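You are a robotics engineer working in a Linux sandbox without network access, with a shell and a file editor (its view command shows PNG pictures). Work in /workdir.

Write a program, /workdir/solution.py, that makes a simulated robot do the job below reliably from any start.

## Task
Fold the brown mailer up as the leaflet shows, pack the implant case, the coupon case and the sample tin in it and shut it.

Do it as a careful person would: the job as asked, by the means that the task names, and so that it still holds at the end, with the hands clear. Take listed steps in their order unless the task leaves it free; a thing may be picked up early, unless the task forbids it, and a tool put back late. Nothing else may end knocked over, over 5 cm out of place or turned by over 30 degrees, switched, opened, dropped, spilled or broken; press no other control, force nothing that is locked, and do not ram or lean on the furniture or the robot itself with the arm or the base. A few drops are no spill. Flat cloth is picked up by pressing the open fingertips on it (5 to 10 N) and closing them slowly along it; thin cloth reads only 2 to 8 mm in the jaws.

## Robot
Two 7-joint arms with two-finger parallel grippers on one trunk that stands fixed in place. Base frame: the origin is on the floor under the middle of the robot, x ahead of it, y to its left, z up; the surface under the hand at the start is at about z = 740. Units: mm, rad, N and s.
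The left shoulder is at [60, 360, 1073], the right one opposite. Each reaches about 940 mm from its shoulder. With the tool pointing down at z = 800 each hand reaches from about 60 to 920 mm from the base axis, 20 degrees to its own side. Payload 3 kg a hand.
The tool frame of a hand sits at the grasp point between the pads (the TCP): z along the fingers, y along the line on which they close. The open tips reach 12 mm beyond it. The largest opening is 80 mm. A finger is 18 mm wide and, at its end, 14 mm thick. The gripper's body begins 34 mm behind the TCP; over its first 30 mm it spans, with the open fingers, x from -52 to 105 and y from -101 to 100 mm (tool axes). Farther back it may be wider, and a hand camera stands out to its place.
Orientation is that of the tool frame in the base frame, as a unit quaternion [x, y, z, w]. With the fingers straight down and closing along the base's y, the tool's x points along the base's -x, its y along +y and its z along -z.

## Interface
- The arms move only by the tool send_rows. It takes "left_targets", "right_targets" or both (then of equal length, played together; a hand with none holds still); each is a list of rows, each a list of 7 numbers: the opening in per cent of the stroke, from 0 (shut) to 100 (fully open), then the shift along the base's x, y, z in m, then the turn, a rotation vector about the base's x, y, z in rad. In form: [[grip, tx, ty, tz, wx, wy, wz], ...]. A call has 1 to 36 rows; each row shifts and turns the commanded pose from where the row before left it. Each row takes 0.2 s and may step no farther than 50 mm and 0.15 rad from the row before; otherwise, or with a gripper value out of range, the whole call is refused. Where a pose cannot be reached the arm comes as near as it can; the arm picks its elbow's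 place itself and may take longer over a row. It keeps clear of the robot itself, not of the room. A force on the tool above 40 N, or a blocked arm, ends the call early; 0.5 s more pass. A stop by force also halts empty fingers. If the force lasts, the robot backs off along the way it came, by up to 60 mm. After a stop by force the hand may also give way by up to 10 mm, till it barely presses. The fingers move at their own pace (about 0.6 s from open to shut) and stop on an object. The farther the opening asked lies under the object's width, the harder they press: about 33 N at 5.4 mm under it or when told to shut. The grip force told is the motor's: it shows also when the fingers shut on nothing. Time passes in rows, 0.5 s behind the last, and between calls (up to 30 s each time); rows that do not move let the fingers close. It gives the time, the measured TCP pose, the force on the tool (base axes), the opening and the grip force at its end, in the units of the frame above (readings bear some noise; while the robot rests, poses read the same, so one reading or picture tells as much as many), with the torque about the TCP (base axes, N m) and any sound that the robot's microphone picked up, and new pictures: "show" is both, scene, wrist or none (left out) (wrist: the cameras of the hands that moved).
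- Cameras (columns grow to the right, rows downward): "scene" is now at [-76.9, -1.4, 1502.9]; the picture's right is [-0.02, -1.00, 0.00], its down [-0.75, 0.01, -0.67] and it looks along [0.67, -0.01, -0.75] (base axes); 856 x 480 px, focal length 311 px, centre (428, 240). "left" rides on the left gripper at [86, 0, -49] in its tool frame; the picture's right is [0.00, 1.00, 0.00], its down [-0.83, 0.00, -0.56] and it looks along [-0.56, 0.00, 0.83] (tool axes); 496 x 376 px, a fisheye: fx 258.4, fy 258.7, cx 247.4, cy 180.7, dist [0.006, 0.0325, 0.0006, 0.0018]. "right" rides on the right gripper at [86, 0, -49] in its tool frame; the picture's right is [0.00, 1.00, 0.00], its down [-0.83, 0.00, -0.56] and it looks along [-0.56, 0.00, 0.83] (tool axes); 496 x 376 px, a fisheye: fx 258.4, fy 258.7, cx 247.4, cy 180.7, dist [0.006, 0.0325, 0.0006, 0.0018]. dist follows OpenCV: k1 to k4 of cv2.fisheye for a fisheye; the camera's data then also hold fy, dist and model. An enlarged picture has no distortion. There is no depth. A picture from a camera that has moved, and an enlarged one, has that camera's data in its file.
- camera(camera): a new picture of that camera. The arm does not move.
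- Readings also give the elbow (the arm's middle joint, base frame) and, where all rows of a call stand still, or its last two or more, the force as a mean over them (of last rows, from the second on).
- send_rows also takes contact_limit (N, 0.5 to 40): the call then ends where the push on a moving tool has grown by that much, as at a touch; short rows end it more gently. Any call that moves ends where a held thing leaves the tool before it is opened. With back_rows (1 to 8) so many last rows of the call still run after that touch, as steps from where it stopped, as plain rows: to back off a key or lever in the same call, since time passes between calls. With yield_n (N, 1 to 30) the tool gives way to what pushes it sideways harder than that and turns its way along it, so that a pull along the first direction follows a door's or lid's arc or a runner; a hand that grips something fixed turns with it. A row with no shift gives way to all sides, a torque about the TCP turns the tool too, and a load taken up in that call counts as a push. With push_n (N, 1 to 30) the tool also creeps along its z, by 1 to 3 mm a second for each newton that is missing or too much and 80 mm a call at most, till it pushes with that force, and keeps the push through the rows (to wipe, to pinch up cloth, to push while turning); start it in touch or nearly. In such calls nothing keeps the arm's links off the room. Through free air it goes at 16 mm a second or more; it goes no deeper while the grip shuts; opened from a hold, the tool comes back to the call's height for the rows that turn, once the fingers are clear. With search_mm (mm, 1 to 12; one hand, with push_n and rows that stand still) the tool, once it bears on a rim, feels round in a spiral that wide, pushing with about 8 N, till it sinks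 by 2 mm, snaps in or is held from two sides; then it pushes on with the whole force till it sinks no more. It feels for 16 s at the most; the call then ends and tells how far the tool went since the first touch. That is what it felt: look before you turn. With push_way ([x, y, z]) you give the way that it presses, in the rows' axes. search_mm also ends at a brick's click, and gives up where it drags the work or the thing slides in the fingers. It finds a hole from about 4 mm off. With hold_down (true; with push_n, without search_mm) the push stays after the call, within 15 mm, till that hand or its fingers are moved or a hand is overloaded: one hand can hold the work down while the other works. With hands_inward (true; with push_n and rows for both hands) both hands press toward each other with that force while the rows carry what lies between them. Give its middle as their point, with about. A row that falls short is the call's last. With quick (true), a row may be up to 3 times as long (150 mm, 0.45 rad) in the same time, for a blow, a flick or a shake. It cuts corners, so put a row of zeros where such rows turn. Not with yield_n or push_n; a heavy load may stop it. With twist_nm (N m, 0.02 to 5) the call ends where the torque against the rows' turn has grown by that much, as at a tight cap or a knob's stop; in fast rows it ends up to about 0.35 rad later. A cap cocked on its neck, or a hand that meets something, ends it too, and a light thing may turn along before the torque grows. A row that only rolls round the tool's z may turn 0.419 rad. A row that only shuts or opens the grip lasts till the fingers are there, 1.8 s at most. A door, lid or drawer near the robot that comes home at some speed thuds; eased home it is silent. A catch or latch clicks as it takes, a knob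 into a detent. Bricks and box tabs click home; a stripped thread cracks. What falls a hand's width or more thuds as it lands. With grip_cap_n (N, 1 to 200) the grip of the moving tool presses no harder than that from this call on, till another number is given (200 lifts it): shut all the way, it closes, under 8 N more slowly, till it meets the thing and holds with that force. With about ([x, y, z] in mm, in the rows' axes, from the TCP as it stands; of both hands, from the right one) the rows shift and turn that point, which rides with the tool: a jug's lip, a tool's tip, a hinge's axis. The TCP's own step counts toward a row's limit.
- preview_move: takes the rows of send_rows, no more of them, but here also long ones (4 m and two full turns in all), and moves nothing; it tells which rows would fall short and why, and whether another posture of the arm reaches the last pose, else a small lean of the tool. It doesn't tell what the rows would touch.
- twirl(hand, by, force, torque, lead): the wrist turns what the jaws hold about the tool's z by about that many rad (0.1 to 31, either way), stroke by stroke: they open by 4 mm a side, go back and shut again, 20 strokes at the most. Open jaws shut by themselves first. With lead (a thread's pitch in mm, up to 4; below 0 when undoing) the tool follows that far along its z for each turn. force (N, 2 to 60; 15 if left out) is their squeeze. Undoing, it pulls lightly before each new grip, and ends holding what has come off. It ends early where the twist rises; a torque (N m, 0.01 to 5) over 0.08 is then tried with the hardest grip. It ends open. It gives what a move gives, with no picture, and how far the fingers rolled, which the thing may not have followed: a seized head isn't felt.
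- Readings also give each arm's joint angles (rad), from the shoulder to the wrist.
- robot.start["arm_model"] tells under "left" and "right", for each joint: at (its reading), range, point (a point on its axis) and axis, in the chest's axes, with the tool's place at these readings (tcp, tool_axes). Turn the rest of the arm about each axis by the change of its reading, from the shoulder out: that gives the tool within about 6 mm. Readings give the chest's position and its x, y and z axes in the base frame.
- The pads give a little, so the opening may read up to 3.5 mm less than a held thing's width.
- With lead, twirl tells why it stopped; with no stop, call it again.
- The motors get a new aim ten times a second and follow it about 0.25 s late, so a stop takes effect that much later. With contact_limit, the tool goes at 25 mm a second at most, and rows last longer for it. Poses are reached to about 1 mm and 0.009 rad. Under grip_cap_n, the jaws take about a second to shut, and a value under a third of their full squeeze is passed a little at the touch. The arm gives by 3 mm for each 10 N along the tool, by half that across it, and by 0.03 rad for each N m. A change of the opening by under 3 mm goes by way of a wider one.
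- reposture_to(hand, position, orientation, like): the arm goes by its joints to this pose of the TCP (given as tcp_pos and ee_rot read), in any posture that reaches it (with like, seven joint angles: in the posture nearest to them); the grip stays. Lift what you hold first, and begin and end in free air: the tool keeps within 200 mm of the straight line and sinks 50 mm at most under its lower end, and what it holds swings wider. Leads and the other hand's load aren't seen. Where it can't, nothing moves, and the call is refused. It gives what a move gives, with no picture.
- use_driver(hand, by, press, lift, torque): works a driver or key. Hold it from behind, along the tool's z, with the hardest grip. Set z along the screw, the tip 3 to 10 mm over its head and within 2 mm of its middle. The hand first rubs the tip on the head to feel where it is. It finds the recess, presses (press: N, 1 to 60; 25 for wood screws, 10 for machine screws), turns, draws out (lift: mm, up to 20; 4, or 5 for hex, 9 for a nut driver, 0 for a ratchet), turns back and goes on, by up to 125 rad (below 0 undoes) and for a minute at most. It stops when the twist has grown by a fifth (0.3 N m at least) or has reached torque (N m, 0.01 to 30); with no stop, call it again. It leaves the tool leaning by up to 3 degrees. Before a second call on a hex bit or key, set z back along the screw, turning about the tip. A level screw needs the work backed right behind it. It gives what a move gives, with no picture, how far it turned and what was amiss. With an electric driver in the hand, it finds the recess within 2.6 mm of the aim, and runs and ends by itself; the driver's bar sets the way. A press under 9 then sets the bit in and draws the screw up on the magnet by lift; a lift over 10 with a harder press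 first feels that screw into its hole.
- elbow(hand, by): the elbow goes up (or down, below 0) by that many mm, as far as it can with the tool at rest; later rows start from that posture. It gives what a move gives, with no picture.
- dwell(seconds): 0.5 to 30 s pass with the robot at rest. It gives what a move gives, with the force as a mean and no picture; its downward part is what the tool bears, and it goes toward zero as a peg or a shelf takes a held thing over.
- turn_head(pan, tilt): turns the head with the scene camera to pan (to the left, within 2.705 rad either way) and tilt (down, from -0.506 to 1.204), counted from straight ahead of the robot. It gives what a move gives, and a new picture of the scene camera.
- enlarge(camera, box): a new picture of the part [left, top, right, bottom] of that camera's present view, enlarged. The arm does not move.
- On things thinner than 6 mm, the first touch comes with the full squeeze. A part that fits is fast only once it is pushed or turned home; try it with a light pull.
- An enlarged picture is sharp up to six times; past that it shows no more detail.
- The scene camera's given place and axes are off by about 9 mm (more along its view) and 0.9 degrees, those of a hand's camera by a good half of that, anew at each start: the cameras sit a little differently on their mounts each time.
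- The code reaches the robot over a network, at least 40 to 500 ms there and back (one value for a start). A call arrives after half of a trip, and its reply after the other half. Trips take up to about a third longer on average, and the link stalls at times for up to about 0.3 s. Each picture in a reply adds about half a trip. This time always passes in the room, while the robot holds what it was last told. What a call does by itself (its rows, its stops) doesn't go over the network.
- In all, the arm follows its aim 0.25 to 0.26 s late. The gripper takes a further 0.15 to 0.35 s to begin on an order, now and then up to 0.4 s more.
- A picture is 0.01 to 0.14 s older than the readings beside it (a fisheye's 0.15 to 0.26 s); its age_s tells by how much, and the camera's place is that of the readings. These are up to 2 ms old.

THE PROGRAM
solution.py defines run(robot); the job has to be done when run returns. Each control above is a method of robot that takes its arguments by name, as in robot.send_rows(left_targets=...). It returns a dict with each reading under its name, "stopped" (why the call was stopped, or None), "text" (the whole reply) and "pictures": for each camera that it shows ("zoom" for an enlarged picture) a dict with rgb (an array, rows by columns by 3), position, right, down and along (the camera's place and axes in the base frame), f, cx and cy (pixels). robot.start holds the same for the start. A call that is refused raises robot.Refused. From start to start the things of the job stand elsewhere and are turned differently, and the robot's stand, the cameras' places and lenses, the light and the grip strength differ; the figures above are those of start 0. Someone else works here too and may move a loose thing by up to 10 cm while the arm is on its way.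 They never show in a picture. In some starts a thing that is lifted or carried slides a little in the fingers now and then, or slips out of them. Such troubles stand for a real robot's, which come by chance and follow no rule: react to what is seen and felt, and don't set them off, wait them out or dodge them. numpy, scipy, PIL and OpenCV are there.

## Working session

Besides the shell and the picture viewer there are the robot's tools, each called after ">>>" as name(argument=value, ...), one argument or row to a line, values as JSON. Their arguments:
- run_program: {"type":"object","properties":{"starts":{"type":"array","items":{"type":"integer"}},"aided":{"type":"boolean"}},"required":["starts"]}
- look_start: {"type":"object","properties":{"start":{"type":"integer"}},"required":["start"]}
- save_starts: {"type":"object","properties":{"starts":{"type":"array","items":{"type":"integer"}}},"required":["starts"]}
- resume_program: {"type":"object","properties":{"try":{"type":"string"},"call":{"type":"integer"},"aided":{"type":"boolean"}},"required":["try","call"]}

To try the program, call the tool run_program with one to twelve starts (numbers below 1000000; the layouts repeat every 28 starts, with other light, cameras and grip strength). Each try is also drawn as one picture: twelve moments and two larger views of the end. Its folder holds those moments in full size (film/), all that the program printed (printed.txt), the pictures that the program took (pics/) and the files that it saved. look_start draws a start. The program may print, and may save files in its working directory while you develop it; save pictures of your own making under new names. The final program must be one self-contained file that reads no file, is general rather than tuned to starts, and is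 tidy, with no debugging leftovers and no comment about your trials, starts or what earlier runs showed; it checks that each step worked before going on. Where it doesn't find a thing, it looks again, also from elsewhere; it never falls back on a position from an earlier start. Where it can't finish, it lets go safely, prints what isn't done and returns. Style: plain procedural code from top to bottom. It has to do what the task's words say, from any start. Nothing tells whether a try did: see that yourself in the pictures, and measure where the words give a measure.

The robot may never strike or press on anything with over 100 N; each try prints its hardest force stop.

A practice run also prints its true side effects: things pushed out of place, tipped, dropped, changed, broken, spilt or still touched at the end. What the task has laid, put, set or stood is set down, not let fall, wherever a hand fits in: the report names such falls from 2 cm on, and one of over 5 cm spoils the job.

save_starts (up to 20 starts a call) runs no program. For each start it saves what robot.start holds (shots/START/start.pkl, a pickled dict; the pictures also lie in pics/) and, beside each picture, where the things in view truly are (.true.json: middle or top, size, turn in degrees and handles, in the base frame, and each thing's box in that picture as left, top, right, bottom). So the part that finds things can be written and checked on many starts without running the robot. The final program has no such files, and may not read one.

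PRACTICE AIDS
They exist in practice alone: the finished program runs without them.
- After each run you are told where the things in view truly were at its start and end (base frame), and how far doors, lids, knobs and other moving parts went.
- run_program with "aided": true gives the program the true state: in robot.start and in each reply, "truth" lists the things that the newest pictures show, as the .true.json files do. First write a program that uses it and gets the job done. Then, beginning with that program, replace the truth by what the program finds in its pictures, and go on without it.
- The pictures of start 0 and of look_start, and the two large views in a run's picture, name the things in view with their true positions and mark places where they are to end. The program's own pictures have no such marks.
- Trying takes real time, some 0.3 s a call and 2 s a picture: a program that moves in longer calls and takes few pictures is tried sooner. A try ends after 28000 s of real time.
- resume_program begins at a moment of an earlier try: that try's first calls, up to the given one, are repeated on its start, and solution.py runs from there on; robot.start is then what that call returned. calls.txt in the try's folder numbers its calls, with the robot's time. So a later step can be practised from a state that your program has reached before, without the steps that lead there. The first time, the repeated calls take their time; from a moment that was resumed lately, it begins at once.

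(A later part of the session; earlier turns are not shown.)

```bash
cd /workdir; cat src/b_vision.py; cat src/c_items.py
```

```text
# ---------------------------------------------------------------- the cameras

def take(camera, reply):
    return dict(reply['pictures'][camera], camera='scene' if camera == 'zoom' else camera)


def mounted(picture, fix=None):
    """The camera's true place and axes; fix is its mount's shift (mm) and turn (mrad) in its own axes."""
    fix = S['mount'][picture['camera']] if fix is None else fix
    axes = np.array([picture['right'], picture['down'], picture['along']]).T
    return picture['position'] + axes @ fix[:3], axes @ Rot.from_rotvec(fix[3:] / 1000).as_matrix()


def project(picture, points, fix=None):
    origin, axes = mounted(picture, fix)
    x, y, z = np.moveaxis((points - origin) @ axes, -1, 0)
    scale = 1 / np.maximum(z, 1)
    if picture.get('model') == 'fisheye':
        radius = np.hypot(x, y) + 1e-9
        angle = np.minimum(np.arctan2(radius, z), 1.5)
        scale = angle * np.polyval([*picture['dist'][::-1], 1], angle ** 2) / radius
    return np.stack([picture['cx'] + picture['f'] * x * scale,
                     picture['cy'] + picture.get('fy', picture['f']) * y * scale], -1)


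def sample(image, pixels):
    return cv2.remap(image, pixels.astype(np.float32), None, cv2.INTER_LINEAR)


def close_up(points, margin):
    """An enlarged picture of the scene camera that takes in these points."""
    scene = S['scene']
    size = vec(*scene['rgb'].shape[1::-1])
    pixels = project(scene, np.array(points))
    span = np.ptp(pixels, axis=0) + 2 * margin * scene['f'] / 900
    span = size * min(0.99, max(span / size))
    corner = np.clip((pixels.min(0) + pixels.max(0) - span) / 2, 0, size - span)
    return take('zoom', call('enlarge', camera='scene', box=[int(n) for n in (*corner, *(corner + span))]))


def hand_view(hand, path=()):
    return take(hand, move(hand, list(path) + [(list(path) or [here(hand)])[-1]], show='wrist'))


def tints(picture):
    """How much redder and how much greener than blue each pixel is, against the table's grey."""
    colour = np.log(cv2.GaussianBlur(picture['rgb'].astype(np.float32), (0, 0), 0.7) + 4)
    red, green = colour[..., 0] - colour[..., 2], colour[..., 1] - colour[..., 2]
    pale = colour[..., 1] > np.median(colour[..., 1]) - 0.2
    counts, edges = np.histogram(red[pale], 38, (-0.4, 0.36))
    grey = pale & (np.abs(red - edges[np.convolve(counts, [1, 2, 1], 'same').argmax()] - 0.01) < 0.05)
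    return red - np.median(red[grey]), green - np.median(green[grey])


def brownness(picture):
    """Above 0 where the picture shows card."""
    red, green = tints(picture)
    return np.minimum(red - 0.27, 3 * green - 0.6 * red)


def fill_hull(image, pixels):
    hull = cv2.convexHull(np.round(np.clip(pixels, -9000, 9000) * 8).astype(np.int32))
    cv2.fillConvexPoly(image, hull, 1, shift=3)


def block(xs, ys, zs):
    return np.array([(x, y, z) for x in xs for y in ys for z in zs], float)


def hidden(picture):
    """The pixels that the robot's arms and hands may cover."""
    mask = np.zeros(picture['rgb'].shape[:2], np.uint8)
    ball = block(*[(-1, 0, 1)] * 3)
    ball /= np.maximum(1, np.linalg.norm(ball, axis=1))[:, None]
    for hand in SIDE:
        position, rotation = measured(hand)
        jaw = width(hand) / 2
        parts = [block((-12, 12), (s * (jaw - 3), s * (jaw + 22)), (15,)) for s in (-1, 1)]
        parts = [np.vstack([part, part * (1.2, 1, 0) + (0, np.sign(part[-1, 1]) * 4, -36)]) for part in parts]
        if picture['camera'] != hand:
            parts += [block((-27, 34), (-106, 106), (-110, -31)), block((-58, 0), (-32, 32), (-112, -50)),
                      block((20, 116), (-28, 28), (-112, -26))]
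        parts = [position + rotation.apply(part) for part in parts]
        if picture['camera'] == 'scene':
            points, axes, _, _ = forward(hand, vec(*reading(hand, 'joint angles')))
            back = rotation.apply([0, 0, -1])
            for a, b, radius in ((points[3] + 0.3 * (points[4] - points[3]), points[4], 66), (points[4], position + 207 * back, 66),
                                 ((points[3] + points[4]) / 2 + 40 * axes[5], points[4] + 80 * axes[5], 66),
                                 (position + 250 * back, position + 140 * back, 60)):
                parts.append(np.vstack([a + radius * ball, b + radius * ball]))
        for part in parts:
            fill_hull(mask, project(picture, part))
    return mask > 0


def ground(centre, half, height, pitch=1.0):
    """A level grid of points; rows run along x and columns along y."""
    xs, ys = (np.arange(c - h, c + h, pitch) for c, h in zip(centre, np.broadcast_to(half, 2)))
    return np.stack(np.broadcast_arrays(xs[:, None], ys, TABLE + height), -1)


# ---------------------------------------------------------------- measuring the mailer

def rim_points():
    """Points along each panel's outline, on both faces, and the next point of each."""
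    points, following, start = {}, [], 0
    for name, (_, _, _, outline) in PANELS.items():
        corners = np.array(outline, float)
        loop = np.vstack([np.linspace(a, b, int(np.linalg.norm(b - a) / 5) + 1, endpoint=False)
                          for a, b in zip(corners, np.roll(corners, -1, 0))])
        points[name] = np.vstack([np.c_[loop, np.full(len(loop), depth)] for depth in (0, 3)])
        for _ in range(2):
            following += list(start + np.roll(np.arange(len(loop)), -1))
            start += len(loop)
    return points, np.array(following)


RIMS, FOLLOWING = rim_points()
RIM_ENDS = np.cumsum([len(RIMS[name]) for name in PANELS])[:-1]


def card_points(box):
    points = np.vstack([RIMS[name] @ rotation.T + shift for name, (rotation, shift) in frames(box).items()])
    return points @ rodrigues((0, 0, 1), np.radians(box['yaw'])).T + (box['x'], box['y'], TABLE)


def card_pixels(picture, box):
    """The keys 0 to 5 of box, where present, add to the camera's mount."""
    fix = S['mount'][picture['camera']] + [box.get(k, 0) for k in range(6)]
    return project(picture, card_points(box), fix)


def silhouette(pixels, shape, scale=1.0):
    mask = np.zeros((int(shape[0] * scale), int(shape[1] * scale)), np.uint8)
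    for panel in np.split((pixels + 0.5) * scale - 0.5, RIM_ENDS):
        fill_hull(mask, panel)
    return mask


def match_outline(picture, brown, covered, box, reach):
    """Pair points of the model's outline with the nearest border of the card across it."""
    pixels = card_pixels(picture, box)
    along = pixels[FOLLOWING] - pixels
    middle = pixels + along / 2
    normal = along[:, ::-1] * (1, -1) / (np.linalg.norm(along, axis=1)[:, None] + 1e-9)
    model = silhouette(pixels, brown.shape, 3)
    across = sample(model, 3 * (middle[:, None] + normal[:, None] * vec(-2.5, -0.8, 0.8, 2.5)[:, None]) + 1)
    outward = (across[:, 1] > 0) & ~across[:, 2:].any(1)
    inward = (across[:, 2] > 0) & ~across[:, :2].any(1)
    normal[inward] *= -1
    framed = np.all((middle > 6) & (middle < vec(*brown.shape[::-1]) - 7), axis=1)
    index = np.flatnonzero((outward | inward) & framed & (sample(covered, middle[:, None])[:, 0] == 0))
    require(len(index) > 20, 'the mailer is hidden')
    offsets = np.arange(-reach, reach + 3.01, 0.5)
    rays = middle[index, None] + normal[index, None] * offsets[:, None]
    profile = sample(brown, rays)
    outside = np.lib.stride_tricks.sliding_window_view(profile[:, 1:] <= 0, 6, axis=1).all(2)
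    border = (profile[:, :-6] > 0) & outside & (sample(covered, rays[:, :-6]) == 0)
    nearest = np.where(border, np.abs(offsets[:-6]), 999).argmin(1)
    rows = np.flatnonzero(border.any(1))
    inner, outer = profile[rows, nearest[rows]], profile[rows, nearest[rows] + 1]
    found = middle[index[rows]] + normal[index[rows]] * (offsets[nearest[rows]] + 0.5 * inner / (inner - outer))[:, None]
    return index[rows], found, normal[index[rows]], len(index)


def misfit(picture, box, matches):
    index, found, normal, _ = matches
    pixels = card_pixels(picture, box)
    return np.sum(((pixels[index] + pixels[FOLLOWING[index]]) / 2 - found) * normal, axis=1)


def fit_roughly(picture, brown, covered, box, spread):
    """Vary one value at a time until the model covers the card in the picture."""
    card, unseen = (cv2.resize(np.float32(m), None, fx=0.25, fy=0.25, interpolation=cv2.INTER_AREA)
                    for m in (brown > 0, covered))
    best = dict(box)

    def cost(guess):
        wrong = np.abs(silhouette(card_pixels(picture, guess), brown.shape, 0.25) - card) * (1 - unseen)
        return wrong.sum() + 4 * sum(((guess[k] - box[k]) / spread[k]) ** 2 for k in spread)

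    lowest = cost(best)
    for stride in (1.5, 0.8, 0.4, 0.2):
        for key in spread:
            for change in (stride * spread[key], -stride * spread[key]):
                while (trial := cost({**best, key: best[key] + change})) < lowest:
                    best[key], lowest = best[key] + change, trial
    return best


def fit_card(picture, box, spread):
    """Fit the values named in spread. Returns them, the share of the outline that fits, and the matches."""
    brown, covered = brownness(picture), hidden(picture).astype(np.uint8)
    keys, sigma = list(spread), vec(*spread.values())
    start = vec(*(box[k] for k in keys))
    box = fit_roughly(picture, brown, covered, box, spread)
    for reach in (14, 10, 7, 5, 4, 3, 3):
        matches = match_outline(picture, brown, covered, box, reach)
        error = misfit(picture, box, matches)
        slopes = np.stack([(misfit(picture, {**box, k: box[k] + 0.1}, matches) - error) * 10 for k in keys], 1)
        weight = 0.2 / (1 + (4 * error / reach) ** 2)
        drift = vec(*(box[k] for k in keys)) - start
        change = np.linalg.solve(slopes.T * weight @ slopes + np.diag(sigma ** -2),
                                 -slopes.T @ (weight * error) - drift / sigma ** 2)
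        box.update(zip(keys, start + drift + change))
    return box, np.sum(np.abs(misfit(picture, box, matches)) < 1.5) / matches[3], matches


def look(expected=None):
    """Measure the mailer anew; expected gives a guess for the folds that have just been worked."""
    BOX.update(expected or {})
    folds = {k: 12 if k in (expected or {}) else 3 for k in FOLDS if BOX[k] or k in (expected or {})}
    for margin, doubt in ((35, 1), (130, 2.5)):
        picture = close_up(card_points(BOX), margin)
        spread = {'x': 6 * doubt ** 2, 'y': 6 * doubt ** 2, 'yaw': 2.5 * doubt, **{k: s * doubt for k, s in folds.items()}}
        box, share, _ = fit_card(picture, BOX, spread)
        if share > 0.6:
            BOX.update(box)
            return picture
    raise Trouble('the mailer does not look as it should')


def find_blank(picture):
    """Find the flat blank anywhere on the table."""
    grid = ground((550, 0), (450, 600), 2, 4)
    card = (sample(brownness(picture), project(picture, grid)) > 0).astype(np.uint8)
    count, labels, stats, _ = cv2.connectedComponentsWithStats(card)
    require(count > 1 and stats[1:, 4].max() * 16 > 50000, 'no blank is to be seen')
    card = labels == 1 + stats[1:, 4].argmax()
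    best = None
    for yaw in range(-270, 90, 4):
        box = {**dict.fromkeys(FOLDS, 0), 'x': 550, 'y': 0, 'yaw': yaw}
        model = silhouette((card_points(box) - grid[0, 0])[:, 1::-1] / 4, card.shape) > 0
        shift = np.argwhere(card).mean(0) - np.argwhere(model).mean(0)
        wrong = np.sum(np.roll(model, np.round(shift).astype(int), (0, 1)) != card)
        if best is None or wrong < best[0]:
            best = wrong, {**box, 'x': 550 + 4 * shift[0], 'y': 4 * shift[1]}
    box, share, _ = fit_card(picture, best[1], {'x': 10, 'y': 10, 'yaw': 3})
    require(share > 0.3, 'the blank is not clearly seen')
    BOX.update(box)


def calibrate():
    """Find how the cameras sit on their mounts from several views of the flat blank."""
    loose = dict(enumerate((6, 6, 6, 10, 10, 10)))
    views = []

    def add(picture):
        _, share, matches = fit_card(picture, {**BOX, **dict.fromkeys(loose, 0)},
                                     {'x': 12, 'y': 12, 'yaw': 2, **loose})
        require(share > 0.6, 'a view of the blank is unclear')
        views.append((picture, matches))

    for hand, azimuths in (('left', (100, 240)), ('right', (-100,))):
        for azimuth in azimuths:
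            place = world(0, 40, 250) + 110 * vec(cos(azimuth), sin(azimuth), 0)
            place[0] = min(place[0], 600)
            travel(hand, pose(place, spin('z', azimuth - 180) * DOWN))
            add(hand_view(hand))
        rest(hand)
    add(close_up(card_points(BOX), 40))
    cameras = list(S['mount'])

    def errors(values):
        mounts = dict(zip(cameras, values[3:].reshape(3, 6)))
        out = [values[3:] / np.tile([4, 4, 4, 8, 8, 8], 3) * 1.5]
        for picture, matches in views:
            change = mounts[picture['camera']] - S['mount'][picture['camera']]
            out.append(misfit(picture, {**dict(zip(('x', 'y', 'yaw'), values)), **dict(enumerate(change))}, matches))
        return np.concatenate(out)

    fit = least_squares(errors, np.r_[BOX['x'], BOX['y'], BOX['yaw'], np.zeros(18)], loss='soft_l1')
    mounts = fit.x[3:].reshape(3, 6)
    require(np.median(np.abs(fit.fun)) < 0.8 and np.abs(mounts[:, :3]).max() < 25, 'the views do not agree')
    S['mount'] = dict(zip(cameras, mounts))
    BOX.update(zip(('x', 'y', 'yaw'), fit.x))
    return [picture for picture, _ in views]


# ---------------------------------------------------------------- measuring the table and the things to pack

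def find_edge(pictures):
    """The x of the table's near edge, from hand cameras that look down from over the table."""
    found = []
    for picture in pictures:
        origin, _ = mounted(picture)
        grid = ground(((origin[0] + 170) / 2, BOX['y']), ((origin[0] - 170) / 2, 260), 0)
        pixels = project(picture, grid)
        light = sample(picture['rgb'].astype(np.float32).mean(2), pixels)
        card = sample(np.float32((brownness(picture) > 0) | hidden(picture)), pixels) > 0
        spoilt = cv2.dilate(np.uint8(card | (light == 0)), np.ones((15, 15), np.uint8)) > 0
        light = cv2.GaussianBlur(light / np.percentile(light[~spoilt], 90), (0, 0), 1.5)
        ahead = np.roll(light, -5, axis=0)
        step = np.where(spoilt | (ahead < 0.8), 0, cv2.Sobel(light, cv2.CV_32F, 0, 1) / 8)
        found += list(grid[step.argmax(0), 0, 0][step.max(0) > 0.025])
    require(len(found) > 80, "the table's edge is not seen")
    found = np.array(found)
    crowd = (np.abs(found[:, None] - found) < 3).sum(1)
    return found[np.abs(found - found[crowd.argmax()]) < 3].mean()


def item_colour(picture, name):
    """The pixels that have the colour of a case, or of the red band on the tin's label."""
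    red, green = tints(picture)
    if name == 'implant case':
        return (red < -0.55) & (green < -0.12)
    if name == 'coupon case':
        return (green - red > 0.55) & (green > 0)
    return (red > 0.35) & (red - green > 0.7 * red)


def fit_case(points, name, origin, level):
    """Fit a case to the points of its colour, laid out at the height of its top."""
    length, breadth, height = ITEMS[name]
    ways = np.c_[cos(np.arange(0, 360, 10)), sin(np.arange(0, 360, 10))]
    reach = (points @ ways.T).max(0)
    shrink = 1 - height / (origin[2] - TABLE - level + height)
    middle, best = (points.min(0) + points.max(0)) / 2, None
    for yaw in range(180):
        top = middle + spin('z', yaw).apply(block((2 - length / 2, length / 2 - 2), (2 - breadth / 2, breadth / 2 - 2), (0,)))[:, :2]
        corners = np.vstack([top, origin[:2] + (top - origin[:2]) * shrink])
        gap = reach - 2 - (corners @ ways.T).max(0)
        shift = 2 * gap @ ways / len(ways)
        error = np.sqrt(np.mean((gap - ways @ shift) ** 2))
        if best is None or error < best[0]:
            best = error, vec(*(middle + shift), yaw)
    return best


def fit_tin(points, picture, level):
    """The red band lies off the tin's middle; the printed part of the label shows which way."""
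    middle, size, yaw = cv2.minAreaRect(points.astype(np.float32))
    if size[0] < size[1]:
        size, yaw = size[::-1], yaw + 90
    light = picture['rgb'].astype(np.float32).mean(2)
    contrast = []
    for side in (-1, 1):
        patch = spin('z', yaw).apply(block(np.arange(-13, 14), side * np.arange(6, 13), (0,))) + (*middle, TABLE + level)
        contrast.append(np.percentile(sample(light, project(picture, patch[None])), 85))
    side = 1 if contrast[1] > contrast[0] else -1
    error = np.hypot(size[0] - 33, size[1] - 7) / 3
    return error, vec(*(middle + side * 8.5 * vec(-sin(yaw), cos(yaw))), yaw)


def find_item(picture, name, centre=(550, 0), half=(400, 640), floor=0):
    """Where a thing lies (x, y, yaw of its length), or None if the picture does not show it whole."""
    level = floor + ITEMS[name][2]
    grid = ground(centre, half, level)
    mask = np.uint8(sample(np.float32(item_colour(picture, name)), project(picture, grid)) > 0.5)
    count, labels, stats, _ = cv2.connectedComponentsWithStats(cv2.dilate(mask, np.ones((5, 5), np.uint8)))
    fits = []
    for label in range(1, count):
        if 150 < stats[label, 4] < 9000:
            points = grid[(labels == label) & (mask > 0)][:, :2]
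            fits.append(fit_tin(points, picture, level) if name == 'sample tin'
                        else fit_case(points, name, mounted(picture)[0], level))
    error, place = min(fits, key=lambda fit: fit[0], default=(99, None))
    return place if error < 3 else None


def survey():
    """A picture of the whole working part of the table; notes where the things lie."""
    picture = close_up([(S['edge'], -500, TABLE), (S['edge'], 500, TABLE), (S['edge'] + 480, 0, TABLE)], 0)
    S['items'] = {name: find_item(picture, name) for name in ITEMS if name not in S['packed']}
    return picture


def locate(name):
    """Find a thing on the table: with the scene camera, else with each hand's camera in turn."""
    for hand in SIDE:
        rest(hand)
    survey()
    for hand in SIDE:
        for x, y in ((170, 420), (170, 180), (380, 380), (380, 140)):
            if S['items'][name] is None:
                travel(hand, pose(vec(min(S['edge'] + x, 700), -SIDE[hand] * y, TABLE + 300), DOWN))
                S['items'][name] = find_item(hand_view(hand), name)
        if S['items'][name] is None:
            rest(hand)
    require(S['items'][name] is not None, f'the {name} is not to be seen')
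```

```bash
cd /workdir; cat src/hook.py; cat src/t1.py; cat vp.py; ls runs | tail -20
```

```text
# ======== development hook (not part of the final program)
import pickle, base64, time, copy, traceback
np.set_printoptions(precision=1, suppress=True, linewidth=220)
D = {'n': 0, 'truth': {}, 'k': 0}
NAMES = {'front wall': 'front', 'back wall': 'back', 'lid': 'lid', 'tuck flap': 'tuck'}
for _s in SIDE:
    NAMES.update({_s + ' front ear': _s + ' front ear', _s + ' back ear': _s + ' back ear', _s + ' outer wall': _s + ' wall', _s + ' wall top': _s + ' strip', _s + ' inner wall': _s + ' inner wall', _s + ' lid wing': _s + ' wing'})
def short(k):
    return {'front': 'F', 'back': 'B', 'lid': 'Lid', 'tuck': 'T'}.get(k) or (k if ' ' not in k else {'front ear': 'eF', 'back ear': 'eB', 'wall': 'o', 'strip': 't', 'inner wall': 'i', 'wing': 'w'}[k.split(' ', 1)[1]] + k[0].upper())
def true_box(T):
    out = {}
    for t in T:
        if t['name'] == 'brown mailer': out.update(x=t['centre'][0], y=t['centre'][1], yaw=t['yaw'], tilt=t['tilt'], z=t['centre'][2])
        elif 'now' in t: out[NAMES[t['name'].replace('brown mailer ', '')]] = t['now']
    return out
def hands():
    if not BOX: return ''
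    return ' '.join('|%s %s F%s w%.1f' % (h[0], in_box(measured(h)[0] + measured(h)[1].apply([0, 0, TIP])), force(h), width(h)) for h in SIDE)
def log(*a):
    open('log.txt', 'a').write(' '.join(map(str, a)) + '\n')
_call = call
def call(control, **kw):
    D['n'] += 1
    try: r = _call(control, **kw)
    except S['robot'].Refused as e: log('#%d' % D['n'], control, 'REFUSED', str(e)[:200]); D['n'] -= 0; raise
    import sys
    f = sys._getframe(1)
    while f.f_code.co_name in ('play', 'move', 'grip', 'travel', 'push_down', 'hold_down', 'ease', 'close_up', 'call', 'hand_view'): f = f.f_back
    extra = [l[:150] for l in r['text'].split('\n') if not any(l.startswith(k) for k in ('clock', 'left_', 'right_', 'chest', 'head pan', 'left joints', 'right joints', 'stops so far'))]
    log('#%d t=%.0f %s:%d %s' % (D['n'], S['reply']['clock'], f.f_code.co_name, f.f_lineno, '' if control == 'send_rows' else control[:6]), hands() if control != 'enlarge' else '', *(['>', extra] if extra and control != 'enlarge' else []))
    if r.get('pictures'):
        D['truth'] = r.get('truth', [])
        pics = {k: dict(p, rgb=cv2.imencode('.png', p['rgb'])[1]) for k, p in r['pictures'].items()}
        pickle.dump({'pics': pics, 'reply': {k: v for k, v in S['reply'].items() if k != 'pictures'}, 'truth': D['truth'], 'BOX': dict(BOX), 'mount': S['mount'], 'arm': S['arm'], 'who': f.f_code.co_name, 'look': D.get('look'), 'edge': S.get('edge')}, open('view_%03d.pkl' % D['n'], 'wb'))
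    return r
def compare(tag=''):
    T = true_box(D['truth'])
    if 'x' not in T: log('    ', tag, 'seen', {short(k): round(float(v), 1) for k, v in BOX.items() if v}); return
    e = in_box(vec(T['x'], T['y'], TABLE))
    log('    ', tag, 'at %.0f %.0f %.0f err u%.1f v%.1f yaw%.1f' % (BOX['x'], BOX['y'], BOX['yaw'], e[0], e[1], T['yaw'] - BOX['yaw']), 'tilt%s' % T['tilt'] if T['tilt'] else '',
        ' '.join('%s=%.0f/%.0f' % (short(k), T[k], BOX[k]) for k in FOLDS if k in T and (abs(T[k]) > 2.5 or abs(BOX[k]) > 2.5)))
_fit_card = fit_card
def fit_card(*a):
    out = _fit_card(*a); D['share'] = out[1], out[2][3]; return out
_look = look
def look(*a, **k):
    D['look'] = a
    try: return _look(*a, **k)
    finally: compare('share %.2f/%d' % D.get('share', (0, 0))); D['look'] = None
def spy(tag=''):
    close_up(card_points(BOX), 60); T = true_box(D['truth'])
    log('     SPY', tag, ' '.join('%s=%.0f' % (short(k), T[k]) for k in FOLDS if abs(T.get(k, 0)) > 2.5), *([in_box(vec(T['x'], T['y'], T['z'])), 'yaw', T['yaw'], 'tilt', T['tilt']] if 'x' in T else []))
def checkpoint(name):
    state = {'S': {k: v for k, v in S.items() if k not in ('robot', 'reply')}, 'BOX': dict(BOX), 'n': D['n']}
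    state['S']['scene'] = dict(S['scene'], rgb=S['scene']['rgb'].shape)
    state['S']['aim'] = {h: (p, R.as_quat()) for h, (p, R) in S['aim'].items()}
    pickle.dump(state, open('state_%s.pkl' % name, 'wb')); log('== before', name, 'call', D['n']); print(name, D['n'], end='; ')
def restore(robot, blob):
    state = pickle.loads(base64.b64decode(blob)); S.update(state['S']); BOX.update(state['BOX']); D['n'] = state['n']
    S['robot'], S['reply'] = robot, robot.start; S['scene']['rgb'] = np.zeros(S['scene']['rgb'], np.uint8)
    S['aim'] = {h: (p, Rot.from_quat(q)) for h, (p, q) in S['aim'].items()}
def run(robot):
    S.update(robot=robot, reply=robot.start, aim={}, opening={}, carrying=False, mount={c: np.zeros(6) for c in ('scene', 'left', 'right')})
    read_arm_models(robot.start)
    for hand in SIDE:
        take_aim_from_readings(hand); S['opening'][hand] = 80.0
    for hand in SIDE: rest(hand)
    S['scene'] = take('scene', call('turn_head', pan=0, tilt=0.9))
    try:
        find_blank(S['scene']); compare('found')
        calibrate(); compare('calibrated'); log(S['mount'])
    except Exception: log(traceback.format_exc())
    for hand in SIDE: rest(hand)
    close_up([(300, -480, TABLE), (300, 480, TABLE), (780, 0, TABLE)], 10)
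    for t in list(D['truth']):
        if t['name'] in ITEMS:
            hand = 'left' if 'impl' in t['name'] else 'right'
            close_up([t['centre']], 130)
            hand_view(hand, travel(hand, pose(vec(*t['centre'][:2], TABLE + 72), DOWN), 80))
            rest(hand)
"""helpers to load saved views offline"""
import sys,pickle,glob,importlib.util,cv2,numpy as np
src=''.join(open(f).read() for f in sorted(glob.glob('/workdir/src/[a-e]_*.py')))+open('/workdir/src/hook.py').read()
exec(compile(src,'sol','exec'),globals())
def log(*a): print(*a)
def load(f):
    v=pickle.load(open(f,'rb')); S.update(reply=v['reply'],mount=v['mount'],arm=v['arm'],edge=v.get('edge')); BOX.clear(); BOX.update(v['BOX']); D['truth']=v['truth']
    k=list(v['pics'])[0]; p=dict(v['pics'][k],camera='scene' if k=='zoom' else k); p['rgb']=cv2.imdecode(p['rgb'],1)
    return p,v
def views(run): return sorted(glob.glob(f'/workdir/runs/{run}*/view_*.pkl'))
def sheet(ims,cols,scale=1):
    h=max(i.shape[0] for i in ims); w=max(i.shape[1] for i in ims); W=np.zeros((h*((len(ims)+cols-1)//cols),w*cols,3),np.uint8)
    for k,i in enumerate(ims): W[h*(k//cols):h*(k//cols)+i.shape[0],w*(k%cols):w*(k%cols)+i.shape[1]]=i
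    cv2.imwrite('/workdir/pics/m.png',cv2.resize(W,None,fx=scale,fy=scale,interpolation=cv2.INTER_AREA)[...,::-1])
def overlay(p,box=None):
    im=p['rgb'].copy(); m=hidden(p); im[m]=im[m]*0.6
    for x,y in card_pixels(p,box or BOX):
        if 0<=x<im.shape[1]-1 and 0<=y<im.shape[0]-1: im[int(round(y)),int(round(x))]=(255,0,0)
    return im
071_start13
072_start13
073_start13
074_start13
075_start13
076_start13
077_start13
078_start13
079_start13
080_start13
081_start13
082_start13
083_start13
084_start13
085_start13
086_start13
087_start0
087_start6
087_start8
087_start9
```

```bash
cd /workdir; cat dev/lib0.py | head -140; cat dev/lib1.py
```

```text
import numpy as np, cv2
from scipy.spatial.transform import Rotation as Rot, Slerp
np.set_printoptions(precision=1, suppress=True, linewidth=200)
S = {}
DOWN = Rot.from_quat([0, 1, 0, 0])
def A(*a): return np.array(a, float)
def begin(robot):
    S['robot'] = robot; S['r'] = robot.start
    S['grip'] = {h: min(100, max(0, robot.start[h + '_grip_width'] / 0.8)) for h in ('left', 'right')}
    for h in S['grip']:
        if S['grip'][h] < 6: S['grip'][h] = 0
def call(name, **kw):
    r = getattr(S['robot'], name)(**kw)
    S['n'] = S.get('n', 0) + 1
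    if 'left_tcp_pos' in r: S['r'] = r
    return r
def pose(h):
    r = S['r']; return A(*r[h + '_tcp_pos']), Rot.from_quat(r[h + '_ee_rot'])
def rep(tag='',hands='lr'):
    r = S['r']
    print('#%d %s t=%.1f' % (S.get('n',0), tag, r['clock']), *['| %s %s F%s w%.1f' % (h[0], A(*r[h + '_tcp_pos']), A(*r[h + '_contact_force']), r[h+'_grip_width']) for h in ('left', 'right') if h[0] in hands])
    for l in r['text'].split('\n'):
        if not any(l.startswith(k) for k in ('clock','left_','right_','chest','head pan','left joints','right joints')): print('    >', l[:110])
def play(paths, **kw):
    """paths: hand -> list of (p, R) one per row"""
    n = max(len(v) for v in paths.values())
    rows = {}
    for h, path in paths.items():
        p, R = pose(h); rr = []
        for i in range(n):
            w = path[min(i, len(path) - 1)]
            if len(w) > 2: S['grip'][h] = w[2]
            rr.append([float(S['grip'][h]), *((w[0] - p) / 1000).tolist(), *(w[1] * R.inv()).as_rotvec().tolist()])
            p, R = w[0], w[1]
        rows[h] = rr
    for i in range(0, n, 36):
        r = call('send_rows', **{h + '_targets': rr[i:i + 36] for h, rr in rows.items()}, **kw)
        if r['stopped']: break
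    return r
def line(p0, R0, p1, R1, step=40, turn=0.13, n=None):
    w = (R1 * R0.inv()).as_rotvec()
    n = n or max(1, int(np.ceil(max(np.linalg.norm(p1 - p0) / step, np.linalg.norm(w) / turn))))
    return [(p0 + (p1 - p0) * k / n, Rot.from_rotvec(w * k / n) * R0) for k in range(1, n + 1)]
def route(h, pts, step=40, turn=0.13):
    p, R = pose(h); out = []
    for w in pts:
        q, Q = w[0], (w[1] if w[1] is not None else R)
        seg = line(p, R, A(*q), Q, w[3] if len(w)>3 else step, turn)
        if len(w) > 2 and w[2] is not None: seg = [s + (w[2],) for s in seg]
        out += seg; p, R = A(*q), Q
    return out
def move(h, *pts, step=40, **kw):
    return play({h: route(h, pts, step)}, **kw)
def Rz(d): return Rot.from_euler('z', d, degrees=True)
def Rx(d): return Rot.from_euler('x', d, degrees=True)
def Ry(d): return Rot.from_euler('y', d, degrees=True)
def project(pic, P):
    d = np.atleast_2d(P) - A(*pic['position'])
    x, y, z = d @ A(*pic['right']), d @ A(*pic['down']), d @ A(*pic['along'])
    if pic.get('model') == 'fisheye':
        r = np.hypot(x, y) + 1e-9; t = np.arctan2(r, z); k = pic['dist']
        s = t * (1 + k[0] * t**2 + k[1] * t**4 + k[2] * t**6 + k[3] * t**8) / r
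        return np.c_[pic['cx'] + pic['f'] * x * s, pic['cy'] + pic['fy'] * y * s]
    return np.c_[pic['cx'] + pic['f'] * x / z, pic['cy'] + pic.get('fy', pic['f']) * y / z]
def zoom_at(P, half=200, cam='scene'):
    pic = S.get('scene') or S['robot'].start['pictures']['scene']
    c = project(pic, P)[0]
    w = half * pic['f'] / np.linalg.norm(A(*P) - pic['position']); h = w * 480 / 856
    return call('enlarge', camera=cam, box=[int(c[0] - w), int(c[1] - h), int(c[0] + w), int(c[1] + h)])
def angles(r):
    print('    angles:', {t['name'].replace('brown mailer ', ''): t['now'] for t in r.get('truth', []) if 'now' in t}, [(t['centre'], t['yaw'], t['tilt']) for t in r.get('truth', []) if t['name'] == 'brown mailer'])

def raw(h, rows, **kw):
    return call('send_rows', **{h+'_targets': [[S['grip'][h], *(np.array(w[:3])/1000).tolist(), *(list(w[3:]) or [0,0,0])] for w in rows]}, **kw)
ZT = 740.0
def set_box(r):
    t = [t for t in r['truth'] if t['name'] == 'brown mailer'][0]
    S['c'] = A(t['centre'][0], t['centre'][1], ZT); S['Rb'] = Rz(t['yaw'])
def B(u, v, z): return S['c'] + S['Rb'].apply([u, v, z])
def Bv(u, v, z): return S['Rb'].apply([u, v, z])
def inB(p): return S['Rb'].inv().apply(A(*p) - S['c'])
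def tool(cam, lean=0, toward=0):
    """camera side at azimuth cam (box frame), body leaning toward azimuth toward"""
    t = np.radians(toward)
    return S['Rb'] * Rot.from_rotvec(np.radians(lean) * A(-np.sin(t), np.cos(t), 0)) * Rz(cam - 180) * DOWN
def at(P, R, local): return A(*P) - R.apply(local)
def repb(tag='', hands='lr'):
    r = S['r']
    print('#%d %s t=%.1f' % (S.get('n',0), tag, r['clock']), *['| %s %s F%s w%.1f' % (h[0], inB(A(*r[h + '_tcp_pos'])+pose(h)[1].apply([0,0,12])), S['Rb'].inv().apply(r[h + '_contact_force']), r[h+'_grip_width']) for h in ('left', 'right') if h[0] in hands])
    for l in r['text'].split('\n'):
        if not any(l.startswith(k) for k in ('clock','left_','right_','chest','head pan','left joints','right joints','stops so far')): print('    >', l[:130])
def look(half=200, P=(0,0,30)):
    r = zoom_at(B(*P), half)
    print('    ang:', {t['name'].replace('brown mailer ', ''): t['now'] for t in r.get('truth', []) if abs(t.get('now',0))>0.4}, [(t['centre'], t['yaw'], t['tilt']) for t in r.get('truth', []) if t['name'] == 'brown mailer'])
    return r
def force(h): return S['Rb'].inv().apply(S['r'][h+'_contact_force'])
def resume(robot):
    begin(robot)
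    r=call('camera',camera='scene'); S['scene']=r['pictures']['scene']; set_box(r)
def mean(h,n=8):
    raw(h,[[0,0,0]]*n); return force(h)
SHORT={'front wall':'F','back wall':'B','lid':'Lid','tuck flap':'T','left front ear':'eLF','right front ear':'eRF','left back ear':'eLB','right back ear':'eRB','left outer wall':'oL','right outer wall':'oR','left wall top':'tL','right wall top':'tR','left inner wall':'iL','right inner wall':'iR','left lid wing':'wL','right lid wing':'wR'}
def look(half=200, P=(0,0,30), tag='', setbox=False):
    r = zoom_at(B(*P), half)
    T = r.get('truth', [])
    print('    %s #%d ang:' % (tag, S['n']), ' '.join('%s=%.0f' % (SHORT.get(t['name'].replace('brown mailer ', ''), t['name']), t['now']) for t in T if abs(t.get('now',0))>0.6), *['box %s yaw %.0f tilt %s' % (inB(t['centre']), t['yaw'], t['tilt']) for t in T if t['name'] == 'brown mailer'])
    if setbox: set_box(r)
    return r
def tip(P, R, local=(0,0,12.3)): return at(B(*P), R, local)
def touch(h, n=22):
    raw(h, [[0,0,-1]]*n, contact_limit=2)
def hold(h, N=25):
    touch(h); raw(h, [[0,0,0]]*6, push_n=N, hold_down=True, push_way=[0,0,-1])
def arc_rows(out, L, degs):
    th = np.radians(degs); o = A(*out, 0)
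    return [Bv(*(o*L*(np.cos(b)-np.cos(a)) + A(0,0,L*(np.sin(b)-np.sin(a))))) for a,b in zip(th,th[1:])]
def load(h, out, N):
    way = Bv(-out[0], -out[1], 0).tolist()
    for i in range(4):
        raw(h, [[0,0,0]]*6, push_n=N, push_way=way); f = force(h)[:2] @ A(*out)
        if f > 0.75*N: break
    return way
def touch(h, N=3, **kw):
    for i in range(4):
        raw(h, [[0,0,0]]*5, push_n=N, push_way=[0,0,-1], **kw)
        if force(h)[2] > 0.6*N: return
    print('no touch')
def hold(h, N=25):
    touch(h); touch(h, N, hold_down=True)
def edge_lift(h, out, L, gap, degs=(0,10,19,27,35), over=(2.5,5,6.5,7,7)):
    o = A(*out, 0); th = np.radians(degs)
    pts = [o*(-gap-over[0])*k for k in (0,0.4,0.8,1,1)] + [o*(-gap - w + L*(np.cos(t)-1)) + A(0,0,L*np.sin(t)) for t, w in zip(th[1:], over[1:])]
    return raw(h, [Bv(*(b-a)) for a, b in zip(pts, pts[1:])])
def aim(h):
    return S.setdefault('aim', {}).get(h) or pose(h)
def sync(h):
    p, R = pose(h); F = A(*S['r'][h + '_contact_force'])
    if np.linalg.norm(F) < 2: F = 0 * F
    z = R.apply([0, 0, 1])
    S.setdefault('aim', {})[h] = (p - 0.15 * F - 0.15 * z * (F @ z), R)
def play(paths, **kw):
    rows = {}
    for h in paths:
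        fine, last = [], aim(h)
        for w in paths[h]: fine += [x + tuple(w[2:3]) for x in line(last[0], last[1], w[0], w[1], 45, 0.14)]; last = w
        paths[h] = fine
    n = max(len(v) for v in paths.values())
    for h, path in paths.items():
        p, R = aim(h); rows[h] = []
        for i in range(n):
            w = path[min(i, len(path) - 1)]
            if len(w) > 2 and w[2] is not None: S['grip'][h] = w[2]
            rows[h].append([float(S['grip'][h]), *((w[0] - p) / 1000).tolist(), *(w[1] * R.inv()).as_rotvec().tolist()])
            p, R = w[0], w[1]
        S['aim'][h] = (p, R)
    for i in range(0, n, 36):
        r = call('send_rows', **{h + '_targets': rr[i:i + 36] for h, rr in rows.items()}, **kw)
        if r['stopped']: break
    for h in paths:
        if r['stopped'] or 'push_n' in kw or 'yield_n' in kw or np.linalg.norm(pose(h)[0] - aim(h)[0]) > 12: sync(h)
    if r['stopped'] and 'contact_limit' not in kw or 'out of reach' in r['text']: repb('TROUBLE')
    return r
def route(h, pts, step=40, turn=0.13):
    p, R = aim(h); out = []
    for w in pts:
        q, Q = w[0], (w[1] if w[1] is not None else R)
        seg = line(p, R, A(*q), Q, w[3] if len(w) > 3 else step, turn)
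        if len(w) > 2 and w[2] is not None: seg = [s + (w[2],) for s in seg]
        out += seg; p, R = A(*q), Q
    return out
def raw(h, rows, **kw):
    p, R = aim(h); path = []
    for w in rows: p = p + A(*w[:3]); path.append((p, R))
    return play({h: path}, **kw)
def grip(h, g, n=3, **kw):
    S['grip'][h] = g; return raw(h, [[0, 0, 0]] * n, **kw)
def rise(h, z):
    p, R = aim(h)
    if p[2] < ZT + z: move(h, (A(p[0], p[1], ZT + z), R), step=30)
_goto = goto
def goto(h, p, R, grip=None):
    r = _goto(h, p, R, grip); S.setdefault('aim', {})[h] = (A(*p), R); return r
def home(h, z=260):
    rise(h, z); goto(h, A(430, SIDE[h] * 400, ZT + z + 20), DOWN)
def truth(name):
    return [t for t in S['T'] if t['name'] == name][0]
def see(tag='', half=260, P=(0, 40, 40), setbox=True):
    r = look(half, P, tag, setbox and True); S['T'] = r['truth']
    S.setdefault('ang', {}).update({SHORT.get(t['name'].replace('brown mailer ', '')): t['now'] for t in r['truth'] if 'now' in t})
def set_box(r):
    T = [t for t in r['truth'] if t['name'] == 'brown mailer']
    if T: t = T[0]; S['c'] = A(t['centre'][0], t['centre'][1], ZT); S['Rb'] = Rz(t['yaw'])
def holder(h, P, R, N, g=0, z=120):
    goto(h, tip((P[0], P[1], z), R), R, g); move(h, (tip((P[0], P[1], 13), R), R), step=25); hold(h, N)
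def shift_item(h, name, to):
    t = truth(name); R = Rz((t['yaw'] + 90) % 180 - 90) * DOWN; p = A(*t['centre'][:2], ZT + 18)
    goto(h, p + (0, 0, 90), R, 100); move(h, (p, R), step=20); grip(h, 0)
    move(h, (p + (0, 0, 30), R), (A(*to, ZT + 48), R), (A(*to, ZT + 19), R, None, 10)); grip(h, 100); rise(h, 130)
def hold_for(h, N): hold(h, N)
```

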